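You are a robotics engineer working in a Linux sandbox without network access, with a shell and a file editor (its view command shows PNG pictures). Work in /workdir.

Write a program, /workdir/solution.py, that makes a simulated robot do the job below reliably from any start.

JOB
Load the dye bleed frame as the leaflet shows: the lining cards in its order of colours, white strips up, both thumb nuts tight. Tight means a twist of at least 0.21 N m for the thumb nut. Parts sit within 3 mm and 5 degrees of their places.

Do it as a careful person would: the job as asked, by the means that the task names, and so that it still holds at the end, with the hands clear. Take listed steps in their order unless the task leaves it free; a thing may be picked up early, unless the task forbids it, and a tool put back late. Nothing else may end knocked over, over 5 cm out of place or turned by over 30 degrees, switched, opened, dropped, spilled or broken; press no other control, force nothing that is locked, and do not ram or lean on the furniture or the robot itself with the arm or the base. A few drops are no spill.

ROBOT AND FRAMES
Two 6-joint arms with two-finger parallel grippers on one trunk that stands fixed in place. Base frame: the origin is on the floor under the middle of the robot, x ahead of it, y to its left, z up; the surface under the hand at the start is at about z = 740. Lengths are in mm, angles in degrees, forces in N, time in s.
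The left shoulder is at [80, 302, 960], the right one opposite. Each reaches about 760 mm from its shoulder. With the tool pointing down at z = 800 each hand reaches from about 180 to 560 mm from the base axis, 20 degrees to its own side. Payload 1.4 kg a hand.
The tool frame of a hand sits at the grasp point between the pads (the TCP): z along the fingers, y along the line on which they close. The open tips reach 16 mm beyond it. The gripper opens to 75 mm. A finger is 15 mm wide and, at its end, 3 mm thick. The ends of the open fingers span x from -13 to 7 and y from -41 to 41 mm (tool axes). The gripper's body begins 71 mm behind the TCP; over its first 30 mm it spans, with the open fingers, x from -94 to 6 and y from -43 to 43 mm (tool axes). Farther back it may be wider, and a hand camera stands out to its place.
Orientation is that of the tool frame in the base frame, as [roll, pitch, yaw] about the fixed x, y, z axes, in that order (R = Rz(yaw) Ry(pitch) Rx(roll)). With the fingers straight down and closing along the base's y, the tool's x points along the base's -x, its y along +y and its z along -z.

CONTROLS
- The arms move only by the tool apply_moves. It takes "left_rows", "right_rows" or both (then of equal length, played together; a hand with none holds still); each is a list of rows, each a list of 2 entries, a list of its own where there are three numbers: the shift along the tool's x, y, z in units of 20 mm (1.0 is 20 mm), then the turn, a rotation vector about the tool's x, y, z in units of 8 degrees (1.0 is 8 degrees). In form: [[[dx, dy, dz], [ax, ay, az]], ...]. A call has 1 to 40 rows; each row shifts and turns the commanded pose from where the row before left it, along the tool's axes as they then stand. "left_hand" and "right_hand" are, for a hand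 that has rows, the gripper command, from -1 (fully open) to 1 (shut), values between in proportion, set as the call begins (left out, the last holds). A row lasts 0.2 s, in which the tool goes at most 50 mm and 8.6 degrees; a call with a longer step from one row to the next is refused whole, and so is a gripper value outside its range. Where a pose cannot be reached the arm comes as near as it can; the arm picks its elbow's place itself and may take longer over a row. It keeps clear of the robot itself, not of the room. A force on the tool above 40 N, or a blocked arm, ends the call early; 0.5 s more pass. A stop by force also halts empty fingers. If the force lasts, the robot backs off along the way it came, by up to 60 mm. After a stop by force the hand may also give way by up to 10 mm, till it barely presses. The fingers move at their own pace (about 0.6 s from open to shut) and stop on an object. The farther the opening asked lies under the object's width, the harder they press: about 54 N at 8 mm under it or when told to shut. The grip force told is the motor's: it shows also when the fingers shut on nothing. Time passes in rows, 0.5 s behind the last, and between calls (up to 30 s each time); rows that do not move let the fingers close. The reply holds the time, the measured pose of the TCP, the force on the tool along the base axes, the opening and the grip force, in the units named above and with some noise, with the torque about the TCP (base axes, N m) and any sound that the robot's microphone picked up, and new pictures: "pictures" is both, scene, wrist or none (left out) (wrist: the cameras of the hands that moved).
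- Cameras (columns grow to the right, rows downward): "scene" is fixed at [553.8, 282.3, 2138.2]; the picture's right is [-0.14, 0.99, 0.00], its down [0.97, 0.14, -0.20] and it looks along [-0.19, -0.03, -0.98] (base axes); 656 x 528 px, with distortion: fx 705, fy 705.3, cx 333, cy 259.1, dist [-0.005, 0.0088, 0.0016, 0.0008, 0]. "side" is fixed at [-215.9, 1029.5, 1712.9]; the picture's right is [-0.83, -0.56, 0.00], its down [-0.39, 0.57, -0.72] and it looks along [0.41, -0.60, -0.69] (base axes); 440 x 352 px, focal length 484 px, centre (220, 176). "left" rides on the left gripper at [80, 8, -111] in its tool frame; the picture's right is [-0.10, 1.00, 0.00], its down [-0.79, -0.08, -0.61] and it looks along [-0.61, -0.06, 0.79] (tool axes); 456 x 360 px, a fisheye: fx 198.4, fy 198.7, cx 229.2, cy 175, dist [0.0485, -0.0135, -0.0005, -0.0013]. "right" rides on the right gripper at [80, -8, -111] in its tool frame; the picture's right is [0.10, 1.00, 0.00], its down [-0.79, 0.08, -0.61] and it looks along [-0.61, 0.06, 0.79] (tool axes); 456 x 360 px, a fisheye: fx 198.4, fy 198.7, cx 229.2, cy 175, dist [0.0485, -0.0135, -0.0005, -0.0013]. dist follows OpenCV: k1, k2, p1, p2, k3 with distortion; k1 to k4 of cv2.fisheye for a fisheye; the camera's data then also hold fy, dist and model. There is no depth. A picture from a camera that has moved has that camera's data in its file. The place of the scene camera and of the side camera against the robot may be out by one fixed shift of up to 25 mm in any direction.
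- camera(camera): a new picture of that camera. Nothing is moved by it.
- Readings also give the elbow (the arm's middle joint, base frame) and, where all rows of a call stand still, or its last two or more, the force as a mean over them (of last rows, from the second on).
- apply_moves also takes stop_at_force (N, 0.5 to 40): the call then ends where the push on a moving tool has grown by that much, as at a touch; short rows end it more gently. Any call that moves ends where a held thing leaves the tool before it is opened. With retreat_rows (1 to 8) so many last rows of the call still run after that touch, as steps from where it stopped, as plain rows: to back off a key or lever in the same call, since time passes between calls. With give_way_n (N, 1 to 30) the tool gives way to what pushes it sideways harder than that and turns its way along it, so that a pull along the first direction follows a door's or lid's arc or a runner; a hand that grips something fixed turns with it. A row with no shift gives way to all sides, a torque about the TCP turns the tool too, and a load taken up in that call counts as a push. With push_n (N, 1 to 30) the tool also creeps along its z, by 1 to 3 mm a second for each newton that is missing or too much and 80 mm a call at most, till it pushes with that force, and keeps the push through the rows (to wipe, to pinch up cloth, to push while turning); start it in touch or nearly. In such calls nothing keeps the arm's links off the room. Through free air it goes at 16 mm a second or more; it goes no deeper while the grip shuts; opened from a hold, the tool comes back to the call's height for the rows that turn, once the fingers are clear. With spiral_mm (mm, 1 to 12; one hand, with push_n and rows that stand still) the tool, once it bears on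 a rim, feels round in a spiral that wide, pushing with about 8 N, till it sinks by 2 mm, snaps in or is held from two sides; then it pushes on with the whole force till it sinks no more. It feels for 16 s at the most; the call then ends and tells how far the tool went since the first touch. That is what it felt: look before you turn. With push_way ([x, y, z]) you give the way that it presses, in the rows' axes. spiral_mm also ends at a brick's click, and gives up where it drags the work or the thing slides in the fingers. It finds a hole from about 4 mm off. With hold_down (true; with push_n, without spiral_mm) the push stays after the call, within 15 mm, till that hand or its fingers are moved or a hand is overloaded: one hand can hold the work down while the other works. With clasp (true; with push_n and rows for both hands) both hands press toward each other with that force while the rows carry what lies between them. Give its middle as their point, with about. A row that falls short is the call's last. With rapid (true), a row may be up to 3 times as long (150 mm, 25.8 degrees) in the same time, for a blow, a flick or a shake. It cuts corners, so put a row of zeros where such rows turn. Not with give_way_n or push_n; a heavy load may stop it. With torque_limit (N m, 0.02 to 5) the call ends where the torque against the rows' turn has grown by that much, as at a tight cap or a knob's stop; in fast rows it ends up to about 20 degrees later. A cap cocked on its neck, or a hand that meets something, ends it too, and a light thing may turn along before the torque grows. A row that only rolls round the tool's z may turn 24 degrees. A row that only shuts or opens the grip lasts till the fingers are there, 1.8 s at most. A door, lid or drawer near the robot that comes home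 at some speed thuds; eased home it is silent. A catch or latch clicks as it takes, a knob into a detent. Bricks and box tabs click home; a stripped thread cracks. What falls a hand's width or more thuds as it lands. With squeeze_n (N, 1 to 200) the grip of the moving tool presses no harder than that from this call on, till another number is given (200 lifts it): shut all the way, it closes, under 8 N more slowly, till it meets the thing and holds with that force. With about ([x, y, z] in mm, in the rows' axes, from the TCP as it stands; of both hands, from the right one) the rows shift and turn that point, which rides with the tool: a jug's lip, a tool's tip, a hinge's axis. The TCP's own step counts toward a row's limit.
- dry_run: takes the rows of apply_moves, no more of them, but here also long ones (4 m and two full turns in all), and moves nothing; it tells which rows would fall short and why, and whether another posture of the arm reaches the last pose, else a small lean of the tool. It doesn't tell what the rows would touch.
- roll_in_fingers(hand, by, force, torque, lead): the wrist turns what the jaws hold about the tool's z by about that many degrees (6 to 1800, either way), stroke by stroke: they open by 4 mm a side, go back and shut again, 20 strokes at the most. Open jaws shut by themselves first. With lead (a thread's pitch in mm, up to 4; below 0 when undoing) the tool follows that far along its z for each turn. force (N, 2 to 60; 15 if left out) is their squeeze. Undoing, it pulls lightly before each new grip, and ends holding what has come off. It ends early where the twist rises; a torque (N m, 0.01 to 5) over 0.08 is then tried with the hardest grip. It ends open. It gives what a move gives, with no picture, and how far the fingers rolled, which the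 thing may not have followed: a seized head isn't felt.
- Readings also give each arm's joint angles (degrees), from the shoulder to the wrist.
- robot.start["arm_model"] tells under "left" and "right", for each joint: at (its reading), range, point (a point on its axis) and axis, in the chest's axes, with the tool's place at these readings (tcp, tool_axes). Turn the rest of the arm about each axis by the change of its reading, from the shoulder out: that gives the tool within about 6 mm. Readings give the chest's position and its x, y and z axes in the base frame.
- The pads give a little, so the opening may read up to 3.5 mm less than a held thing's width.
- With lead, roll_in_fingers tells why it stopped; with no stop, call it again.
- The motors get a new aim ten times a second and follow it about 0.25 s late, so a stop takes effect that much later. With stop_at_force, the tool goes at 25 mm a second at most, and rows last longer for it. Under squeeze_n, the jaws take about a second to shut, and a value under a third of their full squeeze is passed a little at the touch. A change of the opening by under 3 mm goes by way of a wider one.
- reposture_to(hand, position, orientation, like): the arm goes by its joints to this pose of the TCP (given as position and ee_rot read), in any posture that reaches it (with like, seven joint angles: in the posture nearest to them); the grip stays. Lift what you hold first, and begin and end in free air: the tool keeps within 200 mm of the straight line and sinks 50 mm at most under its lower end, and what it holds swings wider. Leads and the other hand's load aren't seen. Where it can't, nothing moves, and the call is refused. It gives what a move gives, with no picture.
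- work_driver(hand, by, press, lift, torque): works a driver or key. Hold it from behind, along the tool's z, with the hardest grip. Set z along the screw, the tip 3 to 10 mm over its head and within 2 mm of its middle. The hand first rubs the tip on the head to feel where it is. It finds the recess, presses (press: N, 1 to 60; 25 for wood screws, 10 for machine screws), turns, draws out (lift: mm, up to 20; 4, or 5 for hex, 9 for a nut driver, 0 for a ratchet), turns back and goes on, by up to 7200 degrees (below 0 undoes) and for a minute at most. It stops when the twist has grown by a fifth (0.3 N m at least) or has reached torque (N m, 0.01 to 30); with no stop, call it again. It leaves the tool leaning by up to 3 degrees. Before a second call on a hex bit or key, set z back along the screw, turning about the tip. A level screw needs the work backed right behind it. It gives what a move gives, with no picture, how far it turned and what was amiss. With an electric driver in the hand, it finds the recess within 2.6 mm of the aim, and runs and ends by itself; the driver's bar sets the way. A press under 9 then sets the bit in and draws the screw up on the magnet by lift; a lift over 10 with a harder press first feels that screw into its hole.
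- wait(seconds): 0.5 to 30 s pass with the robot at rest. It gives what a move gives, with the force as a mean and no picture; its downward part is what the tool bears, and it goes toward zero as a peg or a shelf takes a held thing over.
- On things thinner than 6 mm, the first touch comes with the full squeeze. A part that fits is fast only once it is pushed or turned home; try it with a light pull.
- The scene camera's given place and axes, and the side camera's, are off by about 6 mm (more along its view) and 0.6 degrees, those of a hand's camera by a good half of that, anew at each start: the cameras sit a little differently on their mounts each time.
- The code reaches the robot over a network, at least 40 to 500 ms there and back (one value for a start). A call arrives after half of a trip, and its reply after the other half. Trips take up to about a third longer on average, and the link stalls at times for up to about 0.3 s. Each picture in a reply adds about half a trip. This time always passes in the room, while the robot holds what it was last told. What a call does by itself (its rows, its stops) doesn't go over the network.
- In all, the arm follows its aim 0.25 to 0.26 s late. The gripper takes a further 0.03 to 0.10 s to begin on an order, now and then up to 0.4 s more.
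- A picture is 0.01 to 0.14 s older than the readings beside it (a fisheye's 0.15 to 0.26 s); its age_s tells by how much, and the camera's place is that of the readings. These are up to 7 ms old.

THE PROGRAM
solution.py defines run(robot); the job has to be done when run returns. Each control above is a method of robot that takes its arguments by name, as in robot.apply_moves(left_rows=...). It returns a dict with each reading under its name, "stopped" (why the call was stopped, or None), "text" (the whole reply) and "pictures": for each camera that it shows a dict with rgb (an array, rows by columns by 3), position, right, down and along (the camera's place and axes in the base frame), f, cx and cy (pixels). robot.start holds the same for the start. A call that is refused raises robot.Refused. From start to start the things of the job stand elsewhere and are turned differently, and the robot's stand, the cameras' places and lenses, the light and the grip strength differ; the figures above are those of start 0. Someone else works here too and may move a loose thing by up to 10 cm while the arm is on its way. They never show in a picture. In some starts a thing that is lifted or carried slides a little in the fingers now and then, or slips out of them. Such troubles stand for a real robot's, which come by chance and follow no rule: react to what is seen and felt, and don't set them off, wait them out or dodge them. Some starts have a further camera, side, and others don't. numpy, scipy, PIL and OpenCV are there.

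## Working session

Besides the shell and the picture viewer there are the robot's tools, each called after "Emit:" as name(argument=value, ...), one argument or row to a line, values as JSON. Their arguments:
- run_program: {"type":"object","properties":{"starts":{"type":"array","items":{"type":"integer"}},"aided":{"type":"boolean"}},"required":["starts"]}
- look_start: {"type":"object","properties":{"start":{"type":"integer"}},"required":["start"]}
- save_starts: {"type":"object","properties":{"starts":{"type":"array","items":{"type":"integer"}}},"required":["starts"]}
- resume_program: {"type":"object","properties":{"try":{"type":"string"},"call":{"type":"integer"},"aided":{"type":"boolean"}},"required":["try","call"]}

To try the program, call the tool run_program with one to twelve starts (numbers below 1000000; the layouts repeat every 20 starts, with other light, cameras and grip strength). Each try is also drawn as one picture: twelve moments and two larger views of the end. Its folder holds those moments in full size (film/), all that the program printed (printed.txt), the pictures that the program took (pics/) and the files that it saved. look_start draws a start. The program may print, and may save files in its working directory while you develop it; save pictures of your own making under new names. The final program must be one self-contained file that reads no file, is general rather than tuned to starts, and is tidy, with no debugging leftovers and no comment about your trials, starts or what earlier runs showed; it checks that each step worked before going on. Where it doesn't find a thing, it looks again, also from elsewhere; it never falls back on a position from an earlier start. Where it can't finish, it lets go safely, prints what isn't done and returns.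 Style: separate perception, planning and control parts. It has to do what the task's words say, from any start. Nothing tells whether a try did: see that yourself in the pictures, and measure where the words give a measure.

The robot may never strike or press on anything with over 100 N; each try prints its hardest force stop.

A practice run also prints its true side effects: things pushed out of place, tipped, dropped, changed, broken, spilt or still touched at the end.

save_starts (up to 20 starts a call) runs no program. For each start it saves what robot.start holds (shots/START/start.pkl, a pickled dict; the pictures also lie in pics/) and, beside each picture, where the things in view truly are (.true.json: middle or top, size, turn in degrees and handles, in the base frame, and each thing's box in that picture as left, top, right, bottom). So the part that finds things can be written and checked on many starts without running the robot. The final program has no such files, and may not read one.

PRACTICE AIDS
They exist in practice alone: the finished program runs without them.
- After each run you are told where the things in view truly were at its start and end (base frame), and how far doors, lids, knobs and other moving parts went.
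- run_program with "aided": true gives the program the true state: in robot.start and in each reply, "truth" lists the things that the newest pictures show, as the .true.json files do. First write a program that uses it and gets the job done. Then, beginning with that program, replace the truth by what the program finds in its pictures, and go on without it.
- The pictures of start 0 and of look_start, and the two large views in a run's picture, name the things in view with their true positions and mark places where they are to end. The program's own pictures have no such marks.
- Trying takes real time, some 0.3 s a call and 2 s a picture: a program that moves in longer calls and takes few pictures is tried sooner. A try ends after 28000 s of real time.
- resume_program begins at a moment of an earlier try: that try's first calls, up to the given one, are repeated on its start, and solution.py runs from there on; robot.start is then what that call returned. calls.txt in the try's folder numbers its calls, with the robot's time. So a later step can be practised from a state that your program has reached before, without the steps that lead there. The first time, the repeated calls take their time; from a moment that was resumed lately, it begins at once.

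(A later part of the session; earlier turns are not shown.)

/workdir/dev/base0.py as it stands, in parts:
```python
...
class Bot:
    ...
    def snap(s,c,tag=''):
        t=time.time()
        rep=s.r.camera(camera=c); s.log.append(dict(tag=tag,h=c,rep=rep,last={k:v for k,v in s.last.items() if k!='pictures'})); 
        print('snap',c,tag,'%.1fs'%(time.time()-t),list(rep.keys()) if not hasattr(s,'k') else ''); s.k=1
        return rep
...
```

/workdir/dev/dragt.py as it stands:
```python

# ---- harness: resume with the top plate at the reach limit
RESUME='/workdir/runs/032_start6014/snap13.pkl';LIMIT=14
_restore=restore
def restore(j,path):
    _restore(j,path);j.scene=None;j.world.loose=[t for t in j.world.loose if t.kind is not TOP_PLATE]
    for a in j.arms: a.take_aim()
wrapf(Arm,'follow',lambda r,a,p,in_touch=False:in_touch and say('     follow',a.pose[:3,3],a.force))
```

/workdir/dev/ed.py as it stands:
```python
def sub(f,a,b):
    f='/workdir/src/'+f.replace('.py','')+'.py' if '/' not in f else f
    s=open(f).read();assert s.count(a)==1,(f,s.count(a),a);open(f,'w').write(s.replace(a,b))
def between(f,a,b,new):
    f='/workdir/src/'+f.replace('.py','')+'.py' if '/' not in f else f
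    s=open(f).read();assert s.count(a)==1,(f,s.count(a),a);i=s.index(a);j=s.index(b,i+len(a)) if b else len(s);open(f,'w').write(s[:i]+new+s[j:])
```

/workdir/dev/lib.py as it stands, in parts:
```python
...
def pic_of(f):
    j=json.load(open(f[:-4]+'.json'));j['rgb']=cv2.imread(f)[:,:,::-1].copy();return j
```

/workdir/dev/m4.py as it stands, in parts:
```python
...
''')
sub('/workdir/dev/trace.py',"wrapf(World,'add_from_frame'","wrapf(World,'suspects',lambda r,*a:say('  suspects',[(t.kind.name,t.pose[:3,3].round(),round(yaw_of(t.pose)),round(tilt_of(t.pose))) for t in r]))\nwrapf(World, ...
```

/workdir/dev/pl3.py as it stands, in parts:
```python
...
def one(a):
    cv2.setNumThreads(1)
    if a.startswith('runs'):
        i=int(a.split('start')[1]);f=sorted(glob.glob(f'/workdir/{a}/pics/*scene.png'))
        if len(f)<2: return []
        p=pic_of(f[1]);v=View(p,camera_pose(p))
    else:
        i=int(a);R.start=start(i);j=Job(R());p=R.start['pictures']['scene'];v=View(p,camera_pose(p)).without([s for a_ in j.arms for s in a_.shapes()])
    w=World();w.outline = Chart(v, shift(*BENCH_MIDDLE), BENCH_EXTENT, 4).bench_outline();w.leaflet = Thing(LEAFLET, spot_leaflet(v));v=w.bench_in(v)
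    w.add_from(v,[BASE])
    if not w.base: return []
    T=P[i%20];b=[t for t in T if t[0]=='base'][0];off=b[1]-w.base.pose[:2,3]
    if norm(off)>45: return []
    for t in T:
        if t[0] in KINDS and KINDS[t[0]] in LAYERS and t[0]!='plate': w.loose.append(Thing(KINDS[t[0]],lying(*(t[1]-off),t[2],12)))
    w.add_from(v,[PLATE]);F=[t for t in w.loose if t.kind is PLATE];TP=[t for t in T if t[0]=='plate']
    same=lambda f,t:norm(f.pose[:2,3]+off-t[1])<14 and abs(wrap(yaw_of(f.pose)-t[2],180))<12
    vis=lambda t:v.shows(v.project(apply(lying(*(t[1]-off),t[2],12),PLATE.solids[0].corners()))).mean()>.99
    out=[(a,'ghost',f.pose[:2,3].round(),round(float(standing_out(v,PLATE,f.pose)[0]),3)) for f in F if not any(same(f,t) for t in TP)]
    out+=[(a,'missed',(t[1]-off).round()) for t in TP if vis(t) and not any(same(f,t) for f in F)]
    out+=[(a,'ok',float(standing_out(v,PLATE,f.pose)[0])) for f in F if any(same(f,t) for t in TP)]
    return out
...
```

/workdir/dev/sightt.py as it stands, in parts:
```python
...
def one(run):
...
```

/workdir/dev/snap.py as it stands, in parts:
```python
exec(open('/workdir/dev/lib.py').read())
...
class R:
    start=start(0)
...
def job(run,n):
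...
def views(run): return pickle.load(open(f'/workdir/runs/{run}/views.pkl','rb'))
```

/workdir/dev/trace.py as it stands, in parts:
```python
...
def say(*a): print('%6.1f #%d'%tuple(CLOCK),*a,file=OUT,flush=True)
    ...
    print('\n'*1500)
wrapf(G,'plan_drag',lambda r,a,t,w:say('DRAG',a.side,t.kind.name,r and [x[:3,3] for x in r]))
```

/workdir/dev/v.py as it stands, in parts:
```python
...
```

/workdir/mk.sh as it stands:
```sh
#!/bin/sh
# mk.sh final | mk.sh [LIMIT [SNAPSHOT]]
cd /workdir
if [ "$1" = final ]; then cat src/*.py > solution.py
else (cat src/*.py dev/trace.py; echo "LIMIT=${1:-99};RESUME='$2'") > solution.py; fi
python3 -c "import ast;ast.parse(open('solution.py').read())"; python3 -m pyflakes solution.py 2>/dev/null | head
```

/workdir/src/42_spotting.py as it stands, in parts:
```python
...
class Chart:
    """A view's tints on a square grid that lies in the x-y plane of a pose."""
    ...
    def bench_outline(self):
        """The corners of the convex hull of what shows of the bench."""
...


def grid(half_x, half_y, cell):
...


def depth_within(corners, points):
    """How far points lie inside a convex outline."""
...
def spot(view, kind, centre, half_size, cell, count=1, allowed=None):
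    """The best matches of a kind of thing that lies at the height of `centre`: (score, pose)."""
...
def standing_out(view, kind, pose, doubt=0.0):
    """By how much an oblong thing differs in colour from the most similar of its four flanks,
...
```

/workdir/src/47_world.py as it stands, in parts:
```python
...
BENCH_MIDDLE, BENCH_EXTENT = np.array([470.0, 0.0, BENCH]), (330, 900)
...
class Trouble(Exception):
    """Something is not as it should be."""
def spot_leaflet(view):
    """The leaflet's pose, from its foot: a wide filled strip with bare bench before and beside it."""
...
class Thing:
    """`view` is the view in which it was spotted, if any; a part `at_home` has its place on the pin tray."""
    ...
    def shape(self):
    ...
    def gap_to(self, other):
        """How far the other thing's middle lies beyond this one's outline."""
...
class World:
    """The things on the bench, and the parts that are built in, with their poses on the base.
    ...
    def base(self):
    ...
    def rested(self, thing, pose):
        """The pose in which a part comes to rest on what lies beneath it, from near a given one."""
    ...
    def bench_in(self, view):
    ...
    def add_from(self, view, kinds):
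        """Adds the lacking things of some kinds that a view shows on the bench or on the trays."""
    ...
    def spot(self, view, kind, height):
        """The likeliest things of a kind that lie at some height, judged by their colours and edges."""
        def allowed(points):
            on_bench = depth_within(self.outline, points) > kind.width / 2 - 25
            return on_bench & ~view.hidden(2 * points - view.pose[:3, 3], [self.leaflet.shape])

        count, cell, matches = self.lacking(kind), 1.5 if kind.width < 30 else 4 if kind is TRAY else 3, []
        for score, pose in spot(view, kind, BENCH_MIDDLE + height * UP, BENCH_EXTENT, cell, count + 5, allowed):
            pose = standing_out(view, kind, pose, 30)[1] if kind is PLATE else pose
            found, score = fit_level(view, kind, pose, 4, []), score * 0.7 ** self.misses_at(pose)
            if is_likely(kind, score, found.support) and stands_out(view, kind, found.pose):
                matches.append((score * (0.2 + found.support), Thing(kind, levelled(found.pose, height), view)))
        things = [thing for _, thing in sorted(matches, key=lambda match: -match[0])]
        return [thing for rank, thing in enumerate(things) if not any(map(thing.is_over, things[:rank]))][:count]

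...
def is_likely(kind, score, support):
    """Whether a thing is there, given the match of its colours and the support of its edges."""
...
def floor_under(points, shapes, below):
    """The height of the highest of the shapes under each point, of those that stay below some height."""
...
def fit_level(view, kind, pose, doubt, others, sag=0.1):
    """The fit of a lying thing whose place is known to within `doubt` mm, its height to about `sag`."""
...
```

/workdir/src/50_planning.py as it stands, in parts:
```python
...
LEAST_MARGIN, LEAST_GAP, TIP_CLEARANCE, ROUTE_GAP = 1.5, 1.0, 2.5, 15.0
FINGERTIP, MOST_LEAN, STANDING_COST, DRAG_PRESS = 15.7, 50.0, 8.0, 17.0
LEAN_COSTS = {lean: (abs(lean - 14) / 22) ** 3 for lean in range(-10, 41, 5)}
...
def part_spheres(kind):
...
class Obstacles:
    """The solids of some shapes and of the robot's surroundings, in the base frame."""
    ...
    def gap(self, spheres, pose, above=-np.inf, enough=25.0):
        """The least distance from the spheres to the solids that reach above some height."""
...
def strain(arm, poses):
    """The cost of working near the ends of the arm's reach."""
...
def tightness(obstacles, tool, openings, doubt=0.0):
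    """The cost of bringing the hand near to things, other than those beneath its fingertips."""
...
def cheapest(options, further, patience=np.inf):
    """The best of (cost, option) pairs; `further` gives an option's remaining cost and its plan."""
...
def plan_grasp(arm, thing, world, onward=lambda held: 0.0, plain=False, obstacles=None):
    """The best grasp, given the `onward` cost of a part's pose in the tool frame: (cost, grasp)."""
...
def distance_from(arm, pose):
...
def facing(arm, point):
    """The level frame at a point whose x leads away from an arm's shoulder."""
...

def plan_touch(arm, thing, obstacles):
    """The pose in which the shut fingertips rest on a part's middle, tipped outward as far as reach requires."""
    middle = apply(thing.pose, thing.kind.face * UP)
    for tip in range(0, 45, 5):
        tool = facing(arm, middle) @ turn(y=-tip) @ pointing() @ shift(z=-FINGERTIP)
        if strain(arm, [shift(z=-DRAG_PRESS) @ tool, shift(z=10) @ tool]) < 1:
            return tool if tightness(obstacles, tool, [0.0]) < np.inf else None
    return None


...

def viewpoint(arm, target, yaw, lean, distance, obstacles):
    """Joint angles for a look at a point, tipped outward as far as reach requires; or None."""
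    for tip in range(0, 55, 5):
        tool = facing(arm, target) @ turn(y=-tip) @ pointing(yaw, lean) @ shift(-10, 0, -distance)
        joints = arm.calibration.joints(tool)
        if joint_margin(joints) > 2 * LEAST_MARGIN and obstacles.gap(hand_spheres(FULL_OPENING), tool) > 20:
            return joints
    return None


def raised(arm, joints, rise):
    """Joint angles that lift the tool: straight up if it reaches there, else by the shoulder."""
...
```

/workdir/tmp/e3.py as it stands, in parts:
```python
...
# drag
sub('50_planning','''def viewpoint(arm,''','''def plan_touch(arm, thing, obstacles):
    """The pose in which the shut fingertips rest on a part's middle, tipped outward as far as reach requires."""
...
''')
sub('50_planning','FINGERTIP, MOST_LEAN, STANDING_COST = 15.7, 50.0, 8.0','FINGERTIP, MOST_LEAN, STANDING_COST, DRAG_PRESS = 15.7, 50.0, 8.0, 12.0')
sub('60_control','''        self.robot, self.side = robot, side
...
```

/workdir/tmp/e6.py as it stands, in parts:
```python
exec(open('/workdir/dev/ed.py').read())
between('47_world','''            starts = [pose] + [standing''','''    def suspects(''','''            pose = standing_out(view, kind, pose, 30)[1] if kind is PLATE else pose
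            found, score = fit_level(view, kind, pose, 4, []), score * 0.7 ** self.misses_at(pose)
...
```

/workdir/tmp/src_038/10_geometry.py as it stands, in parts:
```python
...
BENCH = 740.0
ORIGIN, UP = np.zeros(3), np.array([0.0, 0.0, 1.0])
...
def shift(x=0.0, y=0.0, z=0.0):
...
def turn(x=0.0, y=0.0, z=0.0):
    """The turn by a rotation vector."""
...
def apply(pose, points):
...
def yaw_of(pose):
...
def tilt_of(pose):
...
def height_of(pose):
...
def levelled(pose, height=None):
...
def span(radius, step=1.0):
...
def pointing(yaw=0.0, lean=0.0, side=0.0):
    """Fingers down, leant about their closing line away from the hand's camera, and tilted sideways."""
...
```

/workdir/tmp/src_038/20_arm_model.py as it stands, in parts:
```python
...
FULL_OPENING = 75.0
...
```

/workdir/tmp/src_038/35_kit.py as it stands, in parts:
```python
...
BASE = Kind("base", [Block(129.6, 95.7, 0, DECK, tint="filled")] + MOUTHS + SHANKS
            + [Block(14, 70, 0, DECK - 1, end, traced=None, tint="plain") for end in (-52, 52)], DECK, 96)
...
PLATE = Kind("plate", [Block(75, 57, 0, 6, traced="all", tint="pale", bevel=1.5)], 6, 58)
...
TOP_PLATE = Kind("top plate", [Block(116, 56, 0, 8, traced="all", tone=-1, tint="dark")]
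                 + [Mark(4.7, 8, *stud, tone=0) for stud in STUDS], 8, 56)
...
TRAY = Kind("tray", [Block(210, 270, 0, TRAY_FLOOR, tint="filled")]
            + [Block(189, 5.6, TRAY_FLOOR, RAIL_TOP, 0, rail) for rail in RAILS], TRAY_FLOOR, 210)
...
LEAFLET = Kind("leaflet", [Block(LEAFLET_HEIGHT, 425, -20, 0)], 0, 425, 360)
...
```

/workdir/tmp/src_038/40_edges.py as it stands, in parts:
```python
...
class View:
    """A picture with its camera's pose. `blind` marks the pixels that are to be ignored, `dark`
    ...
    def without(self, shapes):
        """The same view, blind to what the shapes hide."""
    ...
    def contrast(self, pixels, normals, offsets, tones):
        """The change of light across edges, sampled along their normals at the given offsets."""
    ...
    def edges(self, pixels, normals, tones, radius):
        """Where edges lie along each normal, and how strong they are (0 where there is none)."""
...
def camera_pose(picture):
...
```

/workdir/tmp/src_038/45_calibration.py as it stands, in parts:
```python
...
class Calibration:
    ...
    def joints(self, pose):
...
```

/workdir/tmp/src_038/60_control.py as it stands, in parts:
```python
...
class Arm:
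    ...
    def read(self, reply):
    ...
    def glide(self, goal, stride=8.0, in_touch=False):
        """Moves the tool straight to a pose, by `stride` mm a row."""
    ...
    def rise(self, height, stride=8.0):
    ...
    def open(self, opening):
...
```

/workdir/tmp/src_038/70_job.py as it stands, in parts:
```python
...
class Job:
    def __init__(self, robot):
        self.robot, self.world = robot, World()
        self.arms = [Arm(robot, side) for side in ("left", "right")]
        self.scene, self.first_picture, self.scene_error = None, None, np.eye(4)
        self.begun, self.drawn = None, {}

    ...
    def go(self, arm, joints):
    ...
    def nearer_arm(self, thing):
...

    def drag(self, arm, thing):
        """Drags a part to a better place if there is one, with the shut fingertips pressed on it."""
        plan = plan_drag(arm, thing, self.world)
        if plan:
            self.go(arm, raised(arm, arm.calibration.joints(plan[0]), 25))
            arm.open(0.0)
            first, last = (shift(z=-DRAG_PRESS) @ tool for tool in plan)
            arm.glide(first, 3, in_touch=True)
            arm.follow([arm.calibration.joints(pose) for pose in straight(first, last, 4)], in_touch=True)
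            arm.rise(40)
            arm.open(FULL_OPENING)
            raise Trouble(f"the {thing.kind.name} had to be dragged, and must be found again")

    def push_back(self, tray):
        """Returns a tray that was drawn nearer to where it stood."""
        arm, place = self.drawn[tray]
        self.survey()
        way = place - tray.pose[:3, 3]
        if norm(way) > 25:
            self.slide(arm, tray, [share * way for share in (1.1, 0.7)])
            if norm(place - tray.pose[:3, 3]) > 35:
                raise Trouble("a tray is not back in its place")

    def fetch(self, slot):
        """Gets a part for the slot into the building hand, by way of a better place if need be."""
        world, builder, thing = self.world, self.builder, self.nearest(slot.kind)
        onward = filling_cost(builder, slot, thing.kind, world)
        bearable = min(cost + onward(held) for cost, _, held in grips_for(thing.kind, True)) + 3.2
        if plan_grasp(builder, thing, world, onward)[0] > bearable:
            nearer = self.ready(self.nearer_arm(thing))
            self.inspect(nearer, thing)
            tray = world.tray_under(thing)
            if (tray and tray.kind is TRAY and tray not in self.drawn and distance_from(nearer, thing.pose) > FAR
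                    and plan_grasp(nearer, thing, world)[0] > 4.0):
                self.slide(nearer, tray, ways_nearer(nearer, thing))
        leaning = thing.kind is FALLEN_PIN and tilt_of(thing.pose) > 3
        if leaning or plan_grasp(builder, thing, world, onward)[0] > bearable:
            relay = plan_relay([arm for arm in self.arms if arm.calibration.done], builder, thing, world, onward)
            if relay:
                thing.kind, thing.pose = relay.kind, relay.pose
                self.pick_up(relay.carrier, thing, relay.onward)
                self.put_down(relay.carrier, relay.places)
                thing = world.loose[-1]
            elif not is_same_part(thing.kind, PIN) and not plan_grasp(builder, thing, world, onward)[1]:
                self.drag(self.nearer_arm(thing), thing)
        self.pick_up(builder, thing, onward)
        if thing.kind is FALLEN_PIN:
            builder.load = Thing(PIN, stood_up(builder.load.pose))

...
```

```bash
cd /workdir && sed -n '/FILL 13/,$p' runs/038_start7009/out.txt | grep -v "level base\|seated\|NOT FILLED" | head -42 | cut -c1-190; python3 dev/v.py 038_start7009 None 0.6 2 322 330 347 364
```

```text
1044.2 #640 === FILL 13 top plate
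1056.6 #643     level top plate [ 1.54  5.64  0.77 -0.32  0.09 -5.61] sup 0.76 ev 67 z 12.8 v305
1056.6 #643 DRAW right
1059.2 #645     level tray [ 0.44 -0.62  0.46 -0.22  0.29 -0.28] sup 0.90 ev 443 z 0.5 v306
1064.8 #648     level tray [ 1.09  1.37 -0.15  0.06 -0.05  0.19] sup 0.90 ev 341 z -0.2 v307
1067.4 #650     settle True [ 0.27  0.08 -1.15 -0.07  0.6   0.26]
1074.6 #654   shut 5.6 tips [6.48 6.56 9.15 9.22] [-2.4 -0.6  0.7]
1082.0 #657 pick left top plate [530.73 -88.04 752.  ]
1095.8 #661     level top plate [-0.91  3.35  0.36  0.29  0.63  1.15] sup 0.99 ev 103 z 12.4 v308
1098.2 #663     level top plate [ 2.17 -0.05  1.32 -0.01  0.75  0.3 ] sup 0.91 ev 94 z 13.3 v309
1104.7 #669     settle False [ 2.09  0.44  1.08 -0.27  0.06  0.26]
1108.8 #671   shut 55.0 tips [12.62 12.94 19.24 19.56] [-3.3  2.8  1.5]
1111.4 #673     held top plate [ 0.5  -0.13 -1.08 -0.14 -0.8  -0.07] sup 0.79 ev 59 z 26.3 v310
1114.1 #674   TEXT stopped in row 10 (left hand): the held thing left the tool; the commanded pose is now the measured one
1114.1 #674 !!! TROUBLE the left arm was stopped: stopped in row 10 (left hand): the held thing left the tool; the commanded pose is now the measured one
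1123.8 #678 survey [('tray', 445, -92, 0), ('tray', 457, 487, 0), ('base', 588, 188, 0), ('pin t', 452, 227, 0), ('washe', 426, 255, 12), ('washe', 429, 196, 12), ('top p', 561, -90, 12), ('
1123.8 #679 === FILL 13 top plate
1156.4 #689     level top plate [  1.07  -0.1  -13.38   0.77  -0.5    0.12] sup 0.60 ev 37 z -1.4 v318
1156.4 #689     level top plate [ 3.03 -7.15 -6.21  0.28 -0.15  0.67] sup 0.30 ev -25 z 5.8 v319
1156.4 #689 pick right top plate [561.58 -89.84 752.  ]
1164.5 #692     level top plate [ 1.32  3.5  -6.34  0.05  0.05 -0.47] sup 0.53 ev 36 z 5.7 v320
1164.5 #692     level top plate [ 8.04  3.28 -6.35  0.04  0.06  0.65] sup 0.54 ev 36 z 5.6 v321
1167.6 #694     level top plate [-6.47  5.36  7.68 -0.04  0.14 -0.09] sup 0.48 ev 26 z 19.7 v322
1167.6 #694 !!! TROUBLE the top plate is not where it was
1176.1 #696 survey [('tray', 438, -92, 0), ('tray', 457, 487, 0), ('base', 588, 188, 0), ('pin t', 452, 227, 0), ('washe', 425, 255, 12), ('washe', 429, 195, 12), ('top p', 561, -90, 10), ('
1176.1 #697 === FILL 13 top plate
1208.6 #707     level top plate [ 0.99  2.93 -1.64 -4.69 -0.07 -0.68] sup 0.67 ev 46 z 9.6 v330
1208.6 #707     level top plate [  0.66 -10.05 -13.01   0.34  -0.28   4.77] sup 0.77 ev 46 z -3.0 v331
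1208.6 #707 DRAG right top plate [array([560.87, -92.45, 772.18]), array([ 562.15, -131.68,  773.23])]
1223.5 #713 !!! TROUBLE the top plate had to be dragged, and must be found again
1230.8 #715 survey [('tray', 442, -92, 0), ('tray', 457, 487, 0), ('base', 588, 188, 0), ('pin t', 452, 227, 0), ('washe', 426, 255, 12), ('washe', 429, 196, 12), ('top p', 568, -97, 8), ('t
1230.8 #716 === FILL 13 top plate
1263.3 #726     level top plate [ 1.5   2.05 -2.03 -4.33 -0.15 -0.42] sup 0.78 ev 64 z 7.6 v339
1263.3 #726 DRAG right top plate [array([563.94, -98.2 , 771.12]), array([ 565.21, -137.44,  772.03])]
1277.5 #732 !!! TROUBLE the top plate had to be dragged, and must be found again
1284.8 #734 survey [('tray', 441, -92, 0), ('tray', 457, 487, 0), ('base', 588, 188, 0), ('pin t', 452, 227, 0), ('washe', 425, 255, 12), ('washe', 429, 195, 12), ('top p', 574, -104, 7), ('
1284.8 #735 === FILL 13 top plate
1317.5 #745     level top plate [ 1.75  2.09 -1.44 -3.23 -0.17 -0.19] sup 0.81 ev 92 z 6.7 v347
1317.5 #745 DRAG right top plate [array([ 569.62, -105.07,  769.92]), array([ 570.86, -144.33,  770.69])]
1331.9 #751 !!! TROUBLE the top plate had to be dragged, and must be found again
1339.2 #753 survey [('tray', 441, -92, 0), ('tray', 457, 487, 0), ('base', 588, 188, 0), ('pin t', 452, 227, 0), ('washe', 425, 255, 12), ('washe', 429, 195, 12), ('top p', 579, -107, 6), ('
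1339.2 #754 === FILL 13 top plate
```

View /workdir/tmp/a.png

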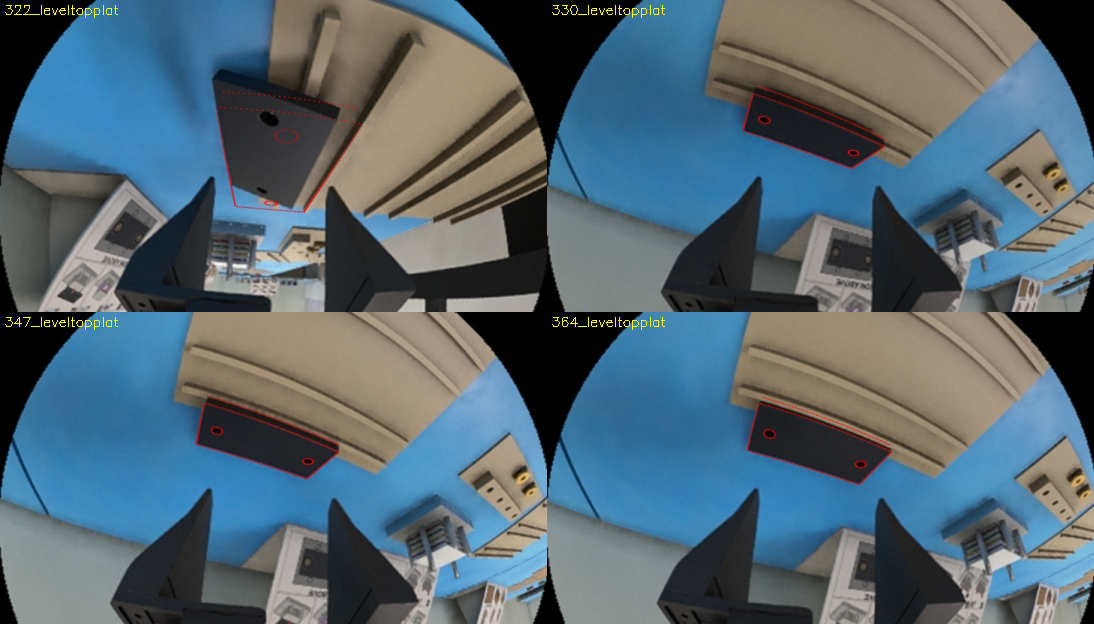

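```bash
cd /workdir && cat > tmp/e7.py <<'EOF'
exec(open('/workdir/dev/ed.py').read())
between('50_planning','def plan_touch(','def viewpoint(','''def plan_touch(arm, point, obstacles):
    """The pose in which the shut fingertips are at a point, tipped outward as far as reach requires; or None."""
    for tip in range(0, 50, 5):
        tool = facing(arm, point) @ turn(y=-tip) @ pointing() @ shift(z=-FINGERTIP)
        if strain(arm, [tool, shift(z=15) @ tool]) < 1.5 and tightness(obstacles, shift(z=3) @ tool, [0.0]) < np.inf:
            return tool
    return None


def plan_push(arm, thing, world):
    """How to push a part by the middle of a side to where it can be gripped, or else nearer:
    the tool's first and last pose, or None. On the first stretch it may ride up on a tray or take it along."""
    kind, shapes, options = thing.kind, world.shapes(but=thing), []
    obstacles, firm = Obstacles(shapes), Obstacles([shape for shape in shapes if shape[0] is not TRAY.solids])
    core = part_spheres(kind) * [1, 1, 1, 0]
    for side in np.vstack([np.eye(3)[:2], -np.eye(3)[:2]]):
        way, point = -levelled(thing.pose)[:3, :3] @ side, apply(thing.pose, side * np.r_[kind.half + 15, 0])
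        point[2] = BENCH + floor_under(point[None], shapes, height_of(thing.pose) + 2)[0]
        first = plan_touch(arm, point, obstacles)
        for length in range(10, 170, 10) if first is not None else ():
            pose, last = shift(*length * way) @ thing.pose, shift(*(length + 8) * way) @ first
            in_the_way = firm if length <= 50 else obstacles
            if in_the_way.gap(core, pose) < 0 or tightness(in_the_way, shift(z=3) @ last, [0.0]) == np.inf:
                break
            if length >= 40 and depth_within(world.outline, pose[:3, 3]) > 60:
                options.append((distance_from(arm, pose) / 50 + length / 50 + strain(arm, [last]), (pose, first, last)))

    def further(pose, first, last):
        moved = Thing(kind, world.rested(thing, pose))
        return min(plan_grasp(arm, moved, world, plain=True, obstacles=obstacles)[0], 20.0), (first, last)

    return cheapest(options, further)[1]


''')
sub('50_planning','FINGERTIP, MOST_LEAN, STANDING_COST, DRAG_PRESS = 15.7, 50.0, 8.0, 17.0','FINGERTIP, MOST_LEAN, STANDING_COST = 15.7, 50.0, 8.0')
between('70_job','    def drag(self, arm, thing):','    def push_back(','''    def push(self, arm, thing):
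        """Pushes a part to a better place with the shut fingertips, if there is one."""
        plan = plan_push(arm, thing, self.world)
        if plan:
            for tray in self.world.trays:
                if tray.kind is TRAY and tray.gap_to(thing) < 100:
                    self.shifted.setdefault(tray, (arm, tray.pose[:3, 3]))
            self.go(arm, raised(arm, arm.calibration.joints(plan[0]), 25))
            arm.open(0.0)
            for tool in plan:
                arm.glide(tool, 4, in_touch=True)
            arm.rise(40)
            arm.open(FULL_OPENING)
            raise Trouble(f"the {thing.kind.name} had to be pushed, and must be found again")

''')
s=open('/workdir/src/70_job.py').read().replace('self.drawn','self.shifted').replace('self.drag(','self.push(').replace('push_back','slide_back').replace('Returns a tray that was drawn nearer to where it stood.','Returns a tray that was shifted to where it stood.')
open('/workdir/src/70_job.py','w').write(s)
s=open('/workdir/dev/trace.py').read().replace('j.drawn','j.shifted').replace('push_back','slide_back').replace("'plan_drag'","'plan_push'").replace("say('DRAG'","say('PUSH'")
open('/workdir/dev/trace.py','w').write(s)
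EOF
python3 tmp/e7.py; python3 dev/lint.py
cat > dev/drag1.py <<'EOF'
exec(open('/workdir/dev/snap.py').read())
for run,n,tray in(('032_start6014',294,None),('038_start7009',330,(438,-92)),('038_start7009',347,(438,-92)),('038_start7009',364,(438,-92))):
    V,F=views(run);j=job(run,13);w=j.world
    if tray: w.fixtures[0].pose[:2,3]=tray
    f=[x for x in F if x[0]==n][0]
    t=[t for t in w.loose if t.kind is TOP_PLATE][0];t.pose=w.rested(t,f[5]);print(t.pose[:3,3],yaw_of(t.pose),tilt_of(t.pose))
    a=j.nearer_arm(t);t0=time.time()
    p=plan_push(a,t,w);print(a.side,p and [(x[:3,3],180-tilt_of(x)) for x in p],time.time()-t0)
EOF
python3 dev/drag1.py
cat > dev/pl1.py <<'EOF'
exec(open('/workdir/dev/snap.py').read())
for run in sys.argv[1:]:
    f=sorted(glob.glob(f'/workdir/runs/{run}/pics/*scene.png'))[1];p=pic_of(f);v=View(p,camera_pose(p))
    w=World();w.outline = Chart(v, shift(*BENCH_MIDDLE), BENCH_EXTENT, 4).bench_outline();w.leaflet = Thing(LEAFLET, spot_leaflet(v));v=w.bench_in(v)
    w.add_from(v,[BASE]);v=v.without([w.base.shape]);print(run)
    for score,pose in spot(v,PLATE,BENCH_MIDDLE+12*UP,BENCH_EXTENT,3,8):
        c,q=standing_out(v,PLATE,pose,30);fo=fit_level(v,PLATE,q,4,[]);print(pose[:2,3],round(yaw_of(pose)),'%.2f'%score,q[:2,3],'c %.2f sup %.2f c %.2f'%(c,fo.support,standing_out(v,PLATE,fo.pose)[0]),is_likely(PLATE,score,fo.support))
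EOF
python3 dev/pl1.py 038_start7005 032_start6013 032_start6001
```

```text
undefined set()
unused set()
unknown attrs set()
unread attrs set()
long [] lines 2591
[569.17  34.13 746.52] 91.24499054360962 14.620873988631697
left None 0.016756772994995117
[557.94 -90.04 751.18] 92.43007267797107 23.20358616986001
right [(array([591.26, -90.93, 754.23]), np.float64(25.0)), (array([533.32, -93.39, 754.23]), np.float64(25.0))] 0.06459522247314453
[ 572.34 -103.26  747.5 ] 92.68106856618601 16.699244233993614
right [(array([ 606.09, -103.98,  753.6 ]), np.float64(30.0)), (array([ 548.16, -106.69,  753.6 ]), np.float64(30.0))] 0.05645751953125
[ 577.39 -106.88  746.52] 92.47273402284239 14.620873988631672
right [(array([ 611.55, -107.67,  753.6 ]), np.float64(30.0)), (array([ 553.6 , -110.17,  753.6 ]), np.float64(30.0))] 0.038121700286865234
038_start7005
[515. 375.] 84 0.89 [516.99 374.79] c 0.22 sup 0.60 c 0.22 True
[428. 510.] 176 0.75 [409.3  529.35] c 0.10 sup 0.14 c 0.03 False
[329. 522.] 176 0.74 [317.13 552.9 ] c 0.11 sup 0.21 c 0.08 False
[317. 369.] 176 0.73 [299.64 350.16] c 0.11 sup 0.32 c 0.11 False
[416. 360.] 172 0.72 [386.05 348.05] c 0.10 sup 0.18 c 0.07 False
[419. 414.] 0 0.46 [409. 384.] c 0.08 sup 0.61 c 0.05 False
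[320. 423.] 0 0.45 [308. 393.] c 0.10 sup 0.61 c 0.06 False
[ 287. -219.] 172 0.41 [ 284.49 -236.82] c 0.40 sup 0.35 c 0.32 False
032_start6013
[329. 564.] 96 0.78 [331.2  562.22] c 0.23 sup 0.67 c 0.22 True
[ 518. -138.] 96 0.70 [ 517.89 -156.11] c 0.29 sup 0.35 c 0.26 False
[548. 465.] 88 0.67 [566.13 468.37] c 0.14 sup 0.58 c 0.05 True
[347.  96.] 0 0.65 [351.  68.] c 0.22 sup 0.26 c 0.11 False
[ 422. -156.] 96 0.63 [ 450.79 -142.92] c 0.38 sup 0.91 c 0.65 True
[503.   9.] 24 0.63 [540.78  -7.02] c 0.27 sup 0.34 c 0.25 False
[482. -75.] 8 0.60 [ 455.63 -102.94] c 0.45 sup 0.47 c 0.41 True
[338. 450.] 96 0.59 [336.01 449.79] c 0.15 sup 0.67 c 0.14 True
032_start6001
[587. 483.] 84 0.82 [590.56 478.6 ] c 0.30 sup 1.00 c 0.29 True
[404. 624.] 176 0.81 [416.95 637.13] c 0.11 sup 0.29 c 0.02 False
[392. 480.] 172 0.80 [397.7  463.04] c 0.13 sup 0.63 c 0.02 True
[497. 615.] 176 0.77 [468.19 633.05] c 0.11 sup 0.34 c 0.06 True
[485. 471.] 176 0.69 [507.83 453.36] c 0.14 sup 0.39 c 0.05 True
[395. 534.] 176 0.47 [378.86 561.19] c 0.14 sup 0.46 c 0.10 False
[ 389. -129.] 172 0.45 [ 390.73 -145.4 ] c 0.43 sup 0.58 c 0.39 False
[410. 270.] 76 0.38 [410.5  238.96] c 0.16 sup 0.42 c 0.12 False
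```

```bash
cd /workdir && cat > dev/drag2.py <<'EOF'
exec(open('/workdir/dev/snap.py').read())
run,n='032_start6014',294
V,F=views(run);j=job(run,13);world=j.world
f=[x for x in F if x[0]==n][0]
thing=[t for t in world.loose if t.kind is TOP_PLATE][0];thing.pose=world.rested(thing,f[5]);arm=j.arms[0];kind=thing.kind
shapes=world.shapes(but=thing);obstacles=Obstacles(shapes);firm = Obstacles([shape for shape in shapes if shape[0] is not TRAY.solids]);print(apply(world.leaflet.pose,[[-151,-212,0],[-151,212,0]]))
core = part_spheres(kind) * [1, 1, 1, 0]
for side in np.vstack([np.eye(3)[:2], -np.eye(3)[:2]]):
    way, point = -levelled(thing.pose)[:3, :3] @ side, apply(thing.pose, side * np.r_[kind.half + 15, 0])
    point[2] = BENCH + floor_under(point[None], shapes, height_of(thing.pose) + 2)[0]
    print(point,[(tip,round(strain(arm,[tool,shift(z=15)@tool]),1),round(tightness(obstacles,shift(z=3)@tool,[0.]),1)) for tip in range(10,50,5) for tool in [facing(arm, point) @ turn(y=-tip) @ pointing() @ shift(z=-FINGERTIP)]])
    print([round(firm.gap(core,shift(*l*way)@thing.pose),1) for l in (0,10,20,40)],depth_within(world.outline,thing.pose[:3,3]))
EOF
python3 dev/drag2.py | sed 's/np.float64//g'
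```

```text
[[610.25  20.   740.43]
 [610.25 444.   740.43]]
[567.58 107.11 740.  ] [(10, inf, (0.3)), (15, (0.6), (0.2)), (20, (0.3), (0.2)), (25, (0.2), (0.2)), (30, (0.2), (0.2)), (35, (0.1), 0.2), (40, (0.1), inf), (45, (0.1), inf)]
[(3.3), (3.3), (3.3), (3.3)] 228.83424865175868
[527.57  33.22 744.  ] [(10, inf, (2.3)), (15, (0.5), (2.8)), (20, (0.2), (3.4)), (25, (0.2), (4.2)), (30, (0.1), inf), (35, (0.1), inf), (40, (0.1), inf), (45, (0.1), inf)]
[(3.3), (3.3), (-4.8), (-8.6)] 228.83424865175868
[570.75 -38.85 740.  ] [(10, inf, inf), (15, inf, inf), (20, inf, inf), (25, inf, inf), (30, (0.7), inf), (35, (0.3), inf), (40, (0.2), inf), (45, (0.2), inf)]
[(3.3), (3.3), (3.3), (3.3)] 228.83424865175868
[610.76  35.03 740.  ] [(10, inf, inf), (15, inf, inf), (20, inf, inf), (25, inf, inf), (30, (0.6), inf), (35, (0.3), inf), (40, (0.2), inf), (45, (0.2), inf)]
[(3.3), (3.3), (3.3), (3.3)] 228.83424865175868
```

```bash
cd /workdir && cat > tmp/e8.py <<'EOF'
exec(open('/workdir/dev/ed.py').read())
between('50_planning','def plan_touch(','def viewpoint(','''def plan_push(arm, thing, world):
    """How to push a part by the middle of a side to where it can be gripped, or else nearer: the first and
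    the last pose of the shut fingers, or None. On the first stretch it may ride up on a tray or take it along."""
    kind, shapes, options = thing.kind, world.shapes(but=thing), []
    obstacles, firm = Obstacles(shapes), Obstacles([shape for shape in shapes if shape[0] is not TRAY.solids])
    core = part_spheres(kind) * [1, 1, 1, 0]
    for side, tip in itertools.product(np.vstack([np.eye(3)[:2], -np.eye(3)[:2]]), range(10, 50, 10)):
        way, point = -levelled(thing.pose)[:3, :3] @ side, apply(thing.pose, side * np.r_[kind.half + 15, 0])
        point[2] = BENCH + floor_under(point + grid(9, 9, 3).reshape(-1, 3), shapes, height_of(thing.pose) + 2).max()
        first = facing(arm, point) @ turn(y=-tip) @ pointing() @ shift(z=-FINGERTIP)
        cost = tip / 40 + tightness(obstacles, shift(z=3) @ first, [0.0]) + strain(arm, [first, shift(z=15) @ first])
        for length in range(10, 170, 10):
            pose, last = shift(*length * way) @ thing.pose, shift(*(length + 8) * way) @ first
            in_the_way = firm if length <= 50 else obstacles
            more = strain(arm, [last]) + tightness(in_the_way, shift(z=3) @ last, [0.0])
            if cost + more == np.inf or in_the_way.gap(core, pose) < 0:
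                break
            if length >= 40 and depth_within(world.outline, pose[:3, 3]) > 60:
                options.append((cost + more + (distance_from(arm, pose) + length / 2) / 50, (pose, first, last)))

    @remembered
    def grip_cost(pose):
        return plan_grasp(arm, Thing(kind, world.rested(thing, pose)), world, plain=True, obstacles=obstacles)[0]

    return cheapest(options, lambda pose, *tools: (min(grip_cost(pose), 20.0), tools))[1]


''')
sub('47_world','''            pose = standing_out(view, kind, pose, 30)[1] if kind is PLATE else pose
''','''            if kind is PLATE:
                turned = [pose @ turn(z=yaw + quarter) for yaw in span(8, 4) for quarter in (0, 90)]
                _, pose = max((standing_out(view, kind, one, 30) for one in turned), key=lambda match: match[0])
''')
sub('47_world','''        """The likeliest things of a kind that lie at some height, judged by their colours and edges."""''','''        """The likeliest things of a kind that lie at some height, judged by their colours and edges.
        Glare may make a tray look as pale as the plates on it, so these are placed by their contrast."""''')
EOF
python3 tmp/e8.py; python3 dev/lint.py; python3 dev/drag1.py | sed 's/np.float64//g'; sed -i 's/norm(f.pose\[:2,3\]+off-t\[1\])<14/norm(f.pose[:2,3]+off-t[1])<21/' dev/pl3.py; time python3 dev/pl3.py
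```

```text
undefined set()
unused set()
unknown attrs set()
unread attrs set()
long [] lines 2587
[569.17  34.13 746.52] 91.24499054360962 14.620873988631697
left [(array([564.21, -34.52, 757.6 ]), (30.0)), (array([560.56, 133.45, 757.6 ]), (30.0))] 0.31895899772644043
[557.94 -90.04 751.18] 92.43007267797107 23.20358616986001
right [(array([590.13, -91.38, 753.6 ]), (30.0)), (array([532.19, -93.84, 753.6 ]), (30.0))] 0.19567489624023438
[ 572.34 -103.26  747.5 ] 92.68106856618601 16.699244233993614
right [(array([ 606.09, -103.98,  753.6 ]), (30.0)), (array([ 548.16, -106.69,  753.6 ]), (30.0))] 0.06122112274169922
[ 577.39 -106.88  746.52] 92.47273402284239 14.620873988631672
right [(array([ 611.55, -107.67,  753.6 ]), (30.0)), (array([ 553.6 , -110.17,  753.6 ]), (30.0))] 0.05717658996582031
('runs/032_start6013', 'ghost', array([329., 572.]), 0.225)
('runs/032_start6013', 'ghost', array([480.,  -8.]), 0.211)
('runs/032_start6013', 'missed', array([343., 555.]))
('runs/032_start6013', 'missed', array([449., 452.]))
('runs/032_start6013', 'missed', array([549., 458.]))
('runs/032_start6013', 'missed', array([442., 561.]))
('24', 'ghost', array([369., 376.]), 0.224)
('33', 'ghost', array([338., 567.]), 0.306)
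('37', 'ghost', array([354., 618.]), 0.299)
('4', 'ghost', array([559., 347.]), 0.363)
('4010', 'ghost', array([420., 496.]), 0.223)
('4010', 'missed', array([431., 503.]))
('5', 'ghost', array([ 468., -134.]), 0.135)
('5017', 'ghost', array([343., 625.]), 0.166)
('5017', 'ghost', array([354., 538.]), 0.434)
('5018', 'ghost', array([285., -85.]), 0.193)
('6005', 'ghost', array([385., 347.]), 0.299)
('6013', 'ghost', array([ 554., -100.]), 0.154)
('6013', 'missed', array([448., 452.]))
('6013', 'missed', array([548., 458.]))
('6013', 'missed', array([441., 561.]))
('6019', 'ghost', array([453., 544.]), 0.259)
('7', 'ghost', array([443., 633.]), 0.263)
238 Counter({'ok': 1059, 'ghost': 15, 'missed': 8}) [0.13 0.16 0.2  0.27]
real	6m11.222s
user	11m56.100s
sys	0m11.594s
```

```bash
cd /workdir && grep -n "camera" runs/038_start7009/calls.txt | head -5; sed -i "s#^RESUME=.*#RESUME='/workdir/runs/%s/snap13.pkl'%{'6014':'032_start6014','7009':'038_start7009'}[os.getcwd().rstrip('/')[-4:]]#; s#^    for a in j.arms: a.take_aim()#    for a in j.arms: a.take_aim()\n    f=j.fill\n    def fill(s):\n        if s.kind is WASHER: raise Stop()\n        return f(s)\n    j.fill=fill#" dev/dragt.py; cat dev/dragt.py; ./mk.sh 99; cat dev/dragt.py >> solution.py
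```

```text
5:5 12.3 s camera
575:575 934.5 s camera
679:679 1123.9 s camera
697:697 1176.3 s camera
716:716 1230.9 s camera

# ---- harness: resume with the top plate at the reach limit
RESUME='/workdir/runs/%s/snap13.pkl'%{'6014':'032_start6014','7009':'038_start7009'}[os.getcwd().rstrip('/')[-4:]]
_restore=restore
def restore(j,path):
    _restore(j,path);j.scene=None;j.world.loose=[t for t in j.world.loose if t.kind is not TOP_PLATE]
    for a in j.arms: a.take_aim()
    f=j.fill
    def fill(s):
        if s.kind is WASHER: raise Stop()
        return f(s)
    j.fill=fill
wrapf(Arm,'follow',lambda r,a,p,in_touch=False:in_touch and say('     follow',a.pose[:3,3],a.force))
```

Emit:
resume_program(
  try="038_start7009",
  call=696,
)

```text
start 7009: the program ran to its end; ended at 1573 s after 150 calls; force stops 0; side effects: none; picture: runs/039_start7009/film.png
truly, at the start (base frame, mm): frame base middle [595.0, 193.0, 783.0], turned 89.0 degrees; red lining card middle [493.0, -117.0, 753.0], turned -88.0 degrees; acrylic plate middle [441.0, 424.0, 755.0], turned -72.0 degrees; green lining card middle [388.0, -11.0, 753.0], turned -88.0 degrees; acrylic plate middle [408.0, 529.0, 755.0], turned -72.0 degrees; yellow lining card middle [488.0, -7.0, 753.0], turned -88.0 degrees; acrylic plate middle [536.0, 454.0, 755.0], turned -72.0 degrees; acrylic plate middle [631.0, 484.0, 755.0], turned -72.0 degrees; purple lining card middle [393.0, -121.0, 753.0], turned -88.0 degrees; guide pin middle [479.0, 300.0, 774.0], turned -87.0 degrees; guide pin middle [481.0, 256.0, 774.0], turned -87.0 degrees; guide pin middle [484.0, 212.0, 774.0], turned -87.0 degrees; acrylic plate middle [503.0, 559.0, 755.0], turned -72.0 degrees;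 guide pin middle [486.0, 168.0, 774.0], turned -87.0 degrees; brass washer middle [434.0, 261.0, 753.0], turned -87.0 degrees; brass washer middle [437.0, 201.0, 753.0], turned -87.0 degrees
truly, at the end (base frame, mm): frame base middle [596.0, 193.0, 783.0], turned 89.0 degrees; red lining card middle [596.0, 194.0, 765.0], turned -91.0 degrees; acrylic plate middle [597.0, 194.0, 761.0], turned 90.0 degrees; green lining card middle [597.0, 193.0, 774.0], turned -91.0 degrees; acrylic plate middle [596.0, 194.0, 770.0], turned 89.0 degrees; yellow lining card middle [597.0, 193.0, 783.0], turned -91.0 degrees; acrylic plate middle [595.0, 194.0, 778.0], turned 89.0 degrees; acrylic plate middle [597.0, 193.0, 796.0], turned -91.0 degrees; purple lining card middle [597.0, 193.0, 792.0], turned -90.0 degrees; guide pin middle [561.0, 221.0, 774.0], turned -1.0 degrees; guide pin middle [631.0, 220.0, 774.0], turned -15.0 degrees; guide pin middle [560.0, 167.0, 774.0], turned -14.0 degrees; acrylic plate middle [596.0, 194.0, 787.0], turned 89.0 degrees; guide pin middle [631.0, 166.0, 774.0], turned -122.0 degrees; brass washer middle [434.0, 261.0, 753.0], turned -87.0 degrees; brass washer middle [437.0, 201.0, 753.0], turned -87.0 degrees
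Trouble: the top plate is not where it was.
Trouble: the top plate is not where it was.
Trouble: the top plate is not where it was.
Trouble: the top plate is not where it was.
Trouble: the top plate cannot be gripped.
Trouble: the top plate cannot be gripped.
Trouble: the top plate cannot be gripped.
Trouble: the top plate cannot be gripped.
Trouble: the top plate cannot be gripped.
```

```bash
cd /workdir && grep -v "level base\|seated\|NOT FILLED\|  cal " runs/039_start7009/out.txt | head -50 | cut -c1-260 | sed "s/('pin t.*'top p/..('top p/; s/('thumb.*)\]//"
```

```text
1177.9 #642 survey [('tray', 445, -92, 0), ('tray', 457, 487, 0), ('base', 588, 188, 0), ..('top p', 561, -90, 12),  v001
1177.9 #643 === FILL 13 top plate
1186.8 #645     level top plate [ 2.44  2.03 -7.46  0.42 -0.32 -4.18] sup 0.30 ev -25 z 4.5 v002
1186.8 #645     level top plate [ 2.6  -8.08 -7.58  0.42 -0.34  0.87] sup 0.30 ev -25 z 4.4 v003
1186.8 #645 !!! TROUBLE the top plate is not where it was
1188.5 #646      follow [538.94 -96.71 857.19] [-0.5  0.6 -1. ]
1193.9 #647 survey [('tray', 445, -92, 0), ('tray', 457, 487, 0), ('base', 588, 188, 0), ..('top p', 561, -90, 12),  v004
1193.9 #648 === FILL 13 top plate
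1202.6 #650     level top plate [ 2.29  1.56 -7.79  0.5  -0.38 -4.  ] sup 0.28 ev -28 z 4.2 v005
1202.6 #650     level top plate [ 2.55 -7.24 -6.32  0.43 -0.27  0.63] sup 0.28 ev -28 z 5.7 v006
1202.6 #650 !!! TROUBLE the top plate is not where it was
1204.3 #651      follow [534.67 -99.06 858.89] [-2.2 -1.6 -1. ]
1209.8 #652 survey [('tray', 445, -92, 0), ('tray', 457, 487, 0), ('base', 588, 188, 0), ..('top p', 561, -90, 12),  v007
1209.8 #653 === FILL 13 top plate
1218.4 #655     level top plate [ 2.54  1.95 -7.46  0.37 -0.37 -3.89] sup 0.26 ev -32 z 4.5 v008
1218.4 #655     level top plate [ 2.7  -7.38 -6.69  0.26 -0.15  0.59] sup 0.26 ev -35 z 5.3 v009
1218.4 #655 !!! TROUBLE the top plate is not where it was
1220.3 #656      follow [540.44 -95.39 858.57] [ 3.   1.7 -1. ]
1225.8 #657 survey [('tray', 445, -92, 0), ('tray', 457, 487, 0), ('base', 588, 188, 0), ..('top p', 561, -90, 12),  v010
1225.8 #658 === FILL 13 top plate
1234.4 #660     level top plate [ 2.58  2.59 -6.72  0.23 -0.14 -4.44] sup 0.31 ev -24 z 5.3 v011
1234.4 #660     level top plate [ 2.64 -7.38 -6.63  0.24 -0.17  0.61] sup 0.30 ev -25 z 5.4 v012
1234.4 #660 !!! TROUBLE the top plate is not where it was
1236.1 #661      follow [540.36 -96.59 864.39] [-2.7 -1.  -0.7]
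1241.5 #662 survey [('tray', 445, -92, 0), ('tray', 457, 487, 0), ('base', 588, 188, 0), ('pin t', 452, 227, 0), ('washe', 425, 255, 12), ('washe', 429, 195, 12),  v013
1241.5 #663 === FILL 13 top plate
1260.6 #670 RETRIEVE
1260.6 #670   suspects []
1264.5 #672   seek top plate [] v020
1275.6 #675   seek top plate [array([ 546.38, -108.82])] v021
1279.6 #677     level top plate [ 8.35  9.27 14.84 -0.19  0.11  0.78] sup 0.47 ev 21 z 26.8 v022
1279.6 #677     level top plate [ 2.43 -7.06 -6.9   0.48 -0.73  1.76] sup 0.37 ev -13 z 5.1 v023
1279.6 #677     level tray [ 2.81 12.01 -0.2  -0.06  0.23 -0.06] sup 0.64 ev 115 z -0.2 v024
1279.6 #677     level tray [ 0.4   0.63 -0.12 -0.22  0.56  0.66] sup 0.46 ev 37 z -0.1 v025
1279.6 #677 pick right top plate [ 536.81 -100.8   752.  ]
1285.3 #679     level top plate [ 5.97 -8.37  0.52  0.04 -0.12 -0.27] sup 0.32 ev -9 z 12.5 v026
1285.3 #679     level top plate [  7.66   0.2  -11.38   0.07  -0.11   4.5 ] sup 0.52 ev 32 z 0.6 v027
1285.3 #679     level tray [-2.32  0.1  -0.14  0.16  0.08 -0.23] sup 0.57 ev 222 z -0.1 v028
1285.3 #679     level tray [-1.42  9.64 -0.37 -0.15  0.    0.53] sup 0.39 ev -34 z -0.4 v029
1285.3 #679 !!! TROUBLE the top plate cannot be gripped
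1288.1 #680      follow [ 538.76 -102.49  856.08] [-5.2 -0.4 -0.7]
1293.8 #681 survey [('tray', 442, -92, 0), ('tray', 457, 487, 0), ('base', 588, 188, 0), ('pin t', 452, 227, 0), ('washe', 426, 255, 12), ('washe', 429, 195, 12),  v030
1293.8 #682 === FILL 13 top plate
1312.8 #689 RETRIEVE
1312.8 #689   suspects []
1316.8 #691   seek top plate [] v037
1327.9 #694   seek top plate [array([ 546.5 , -114.93])] v038
1331.6 #696     level top plate [ 4.7   9.11 14.37 -0.07  0.1   1.45] sup 0.46 ev 15 z 26.4 v039
1331.6 #696     level top plate [ 2.97 -6.34 -5.53  0.45 -0.79  1.83] sup 0.35 ev -19 z 6.5 v040
1331.6 #696 pick right top plate [ 537.28 -110.46  752.  ]
```

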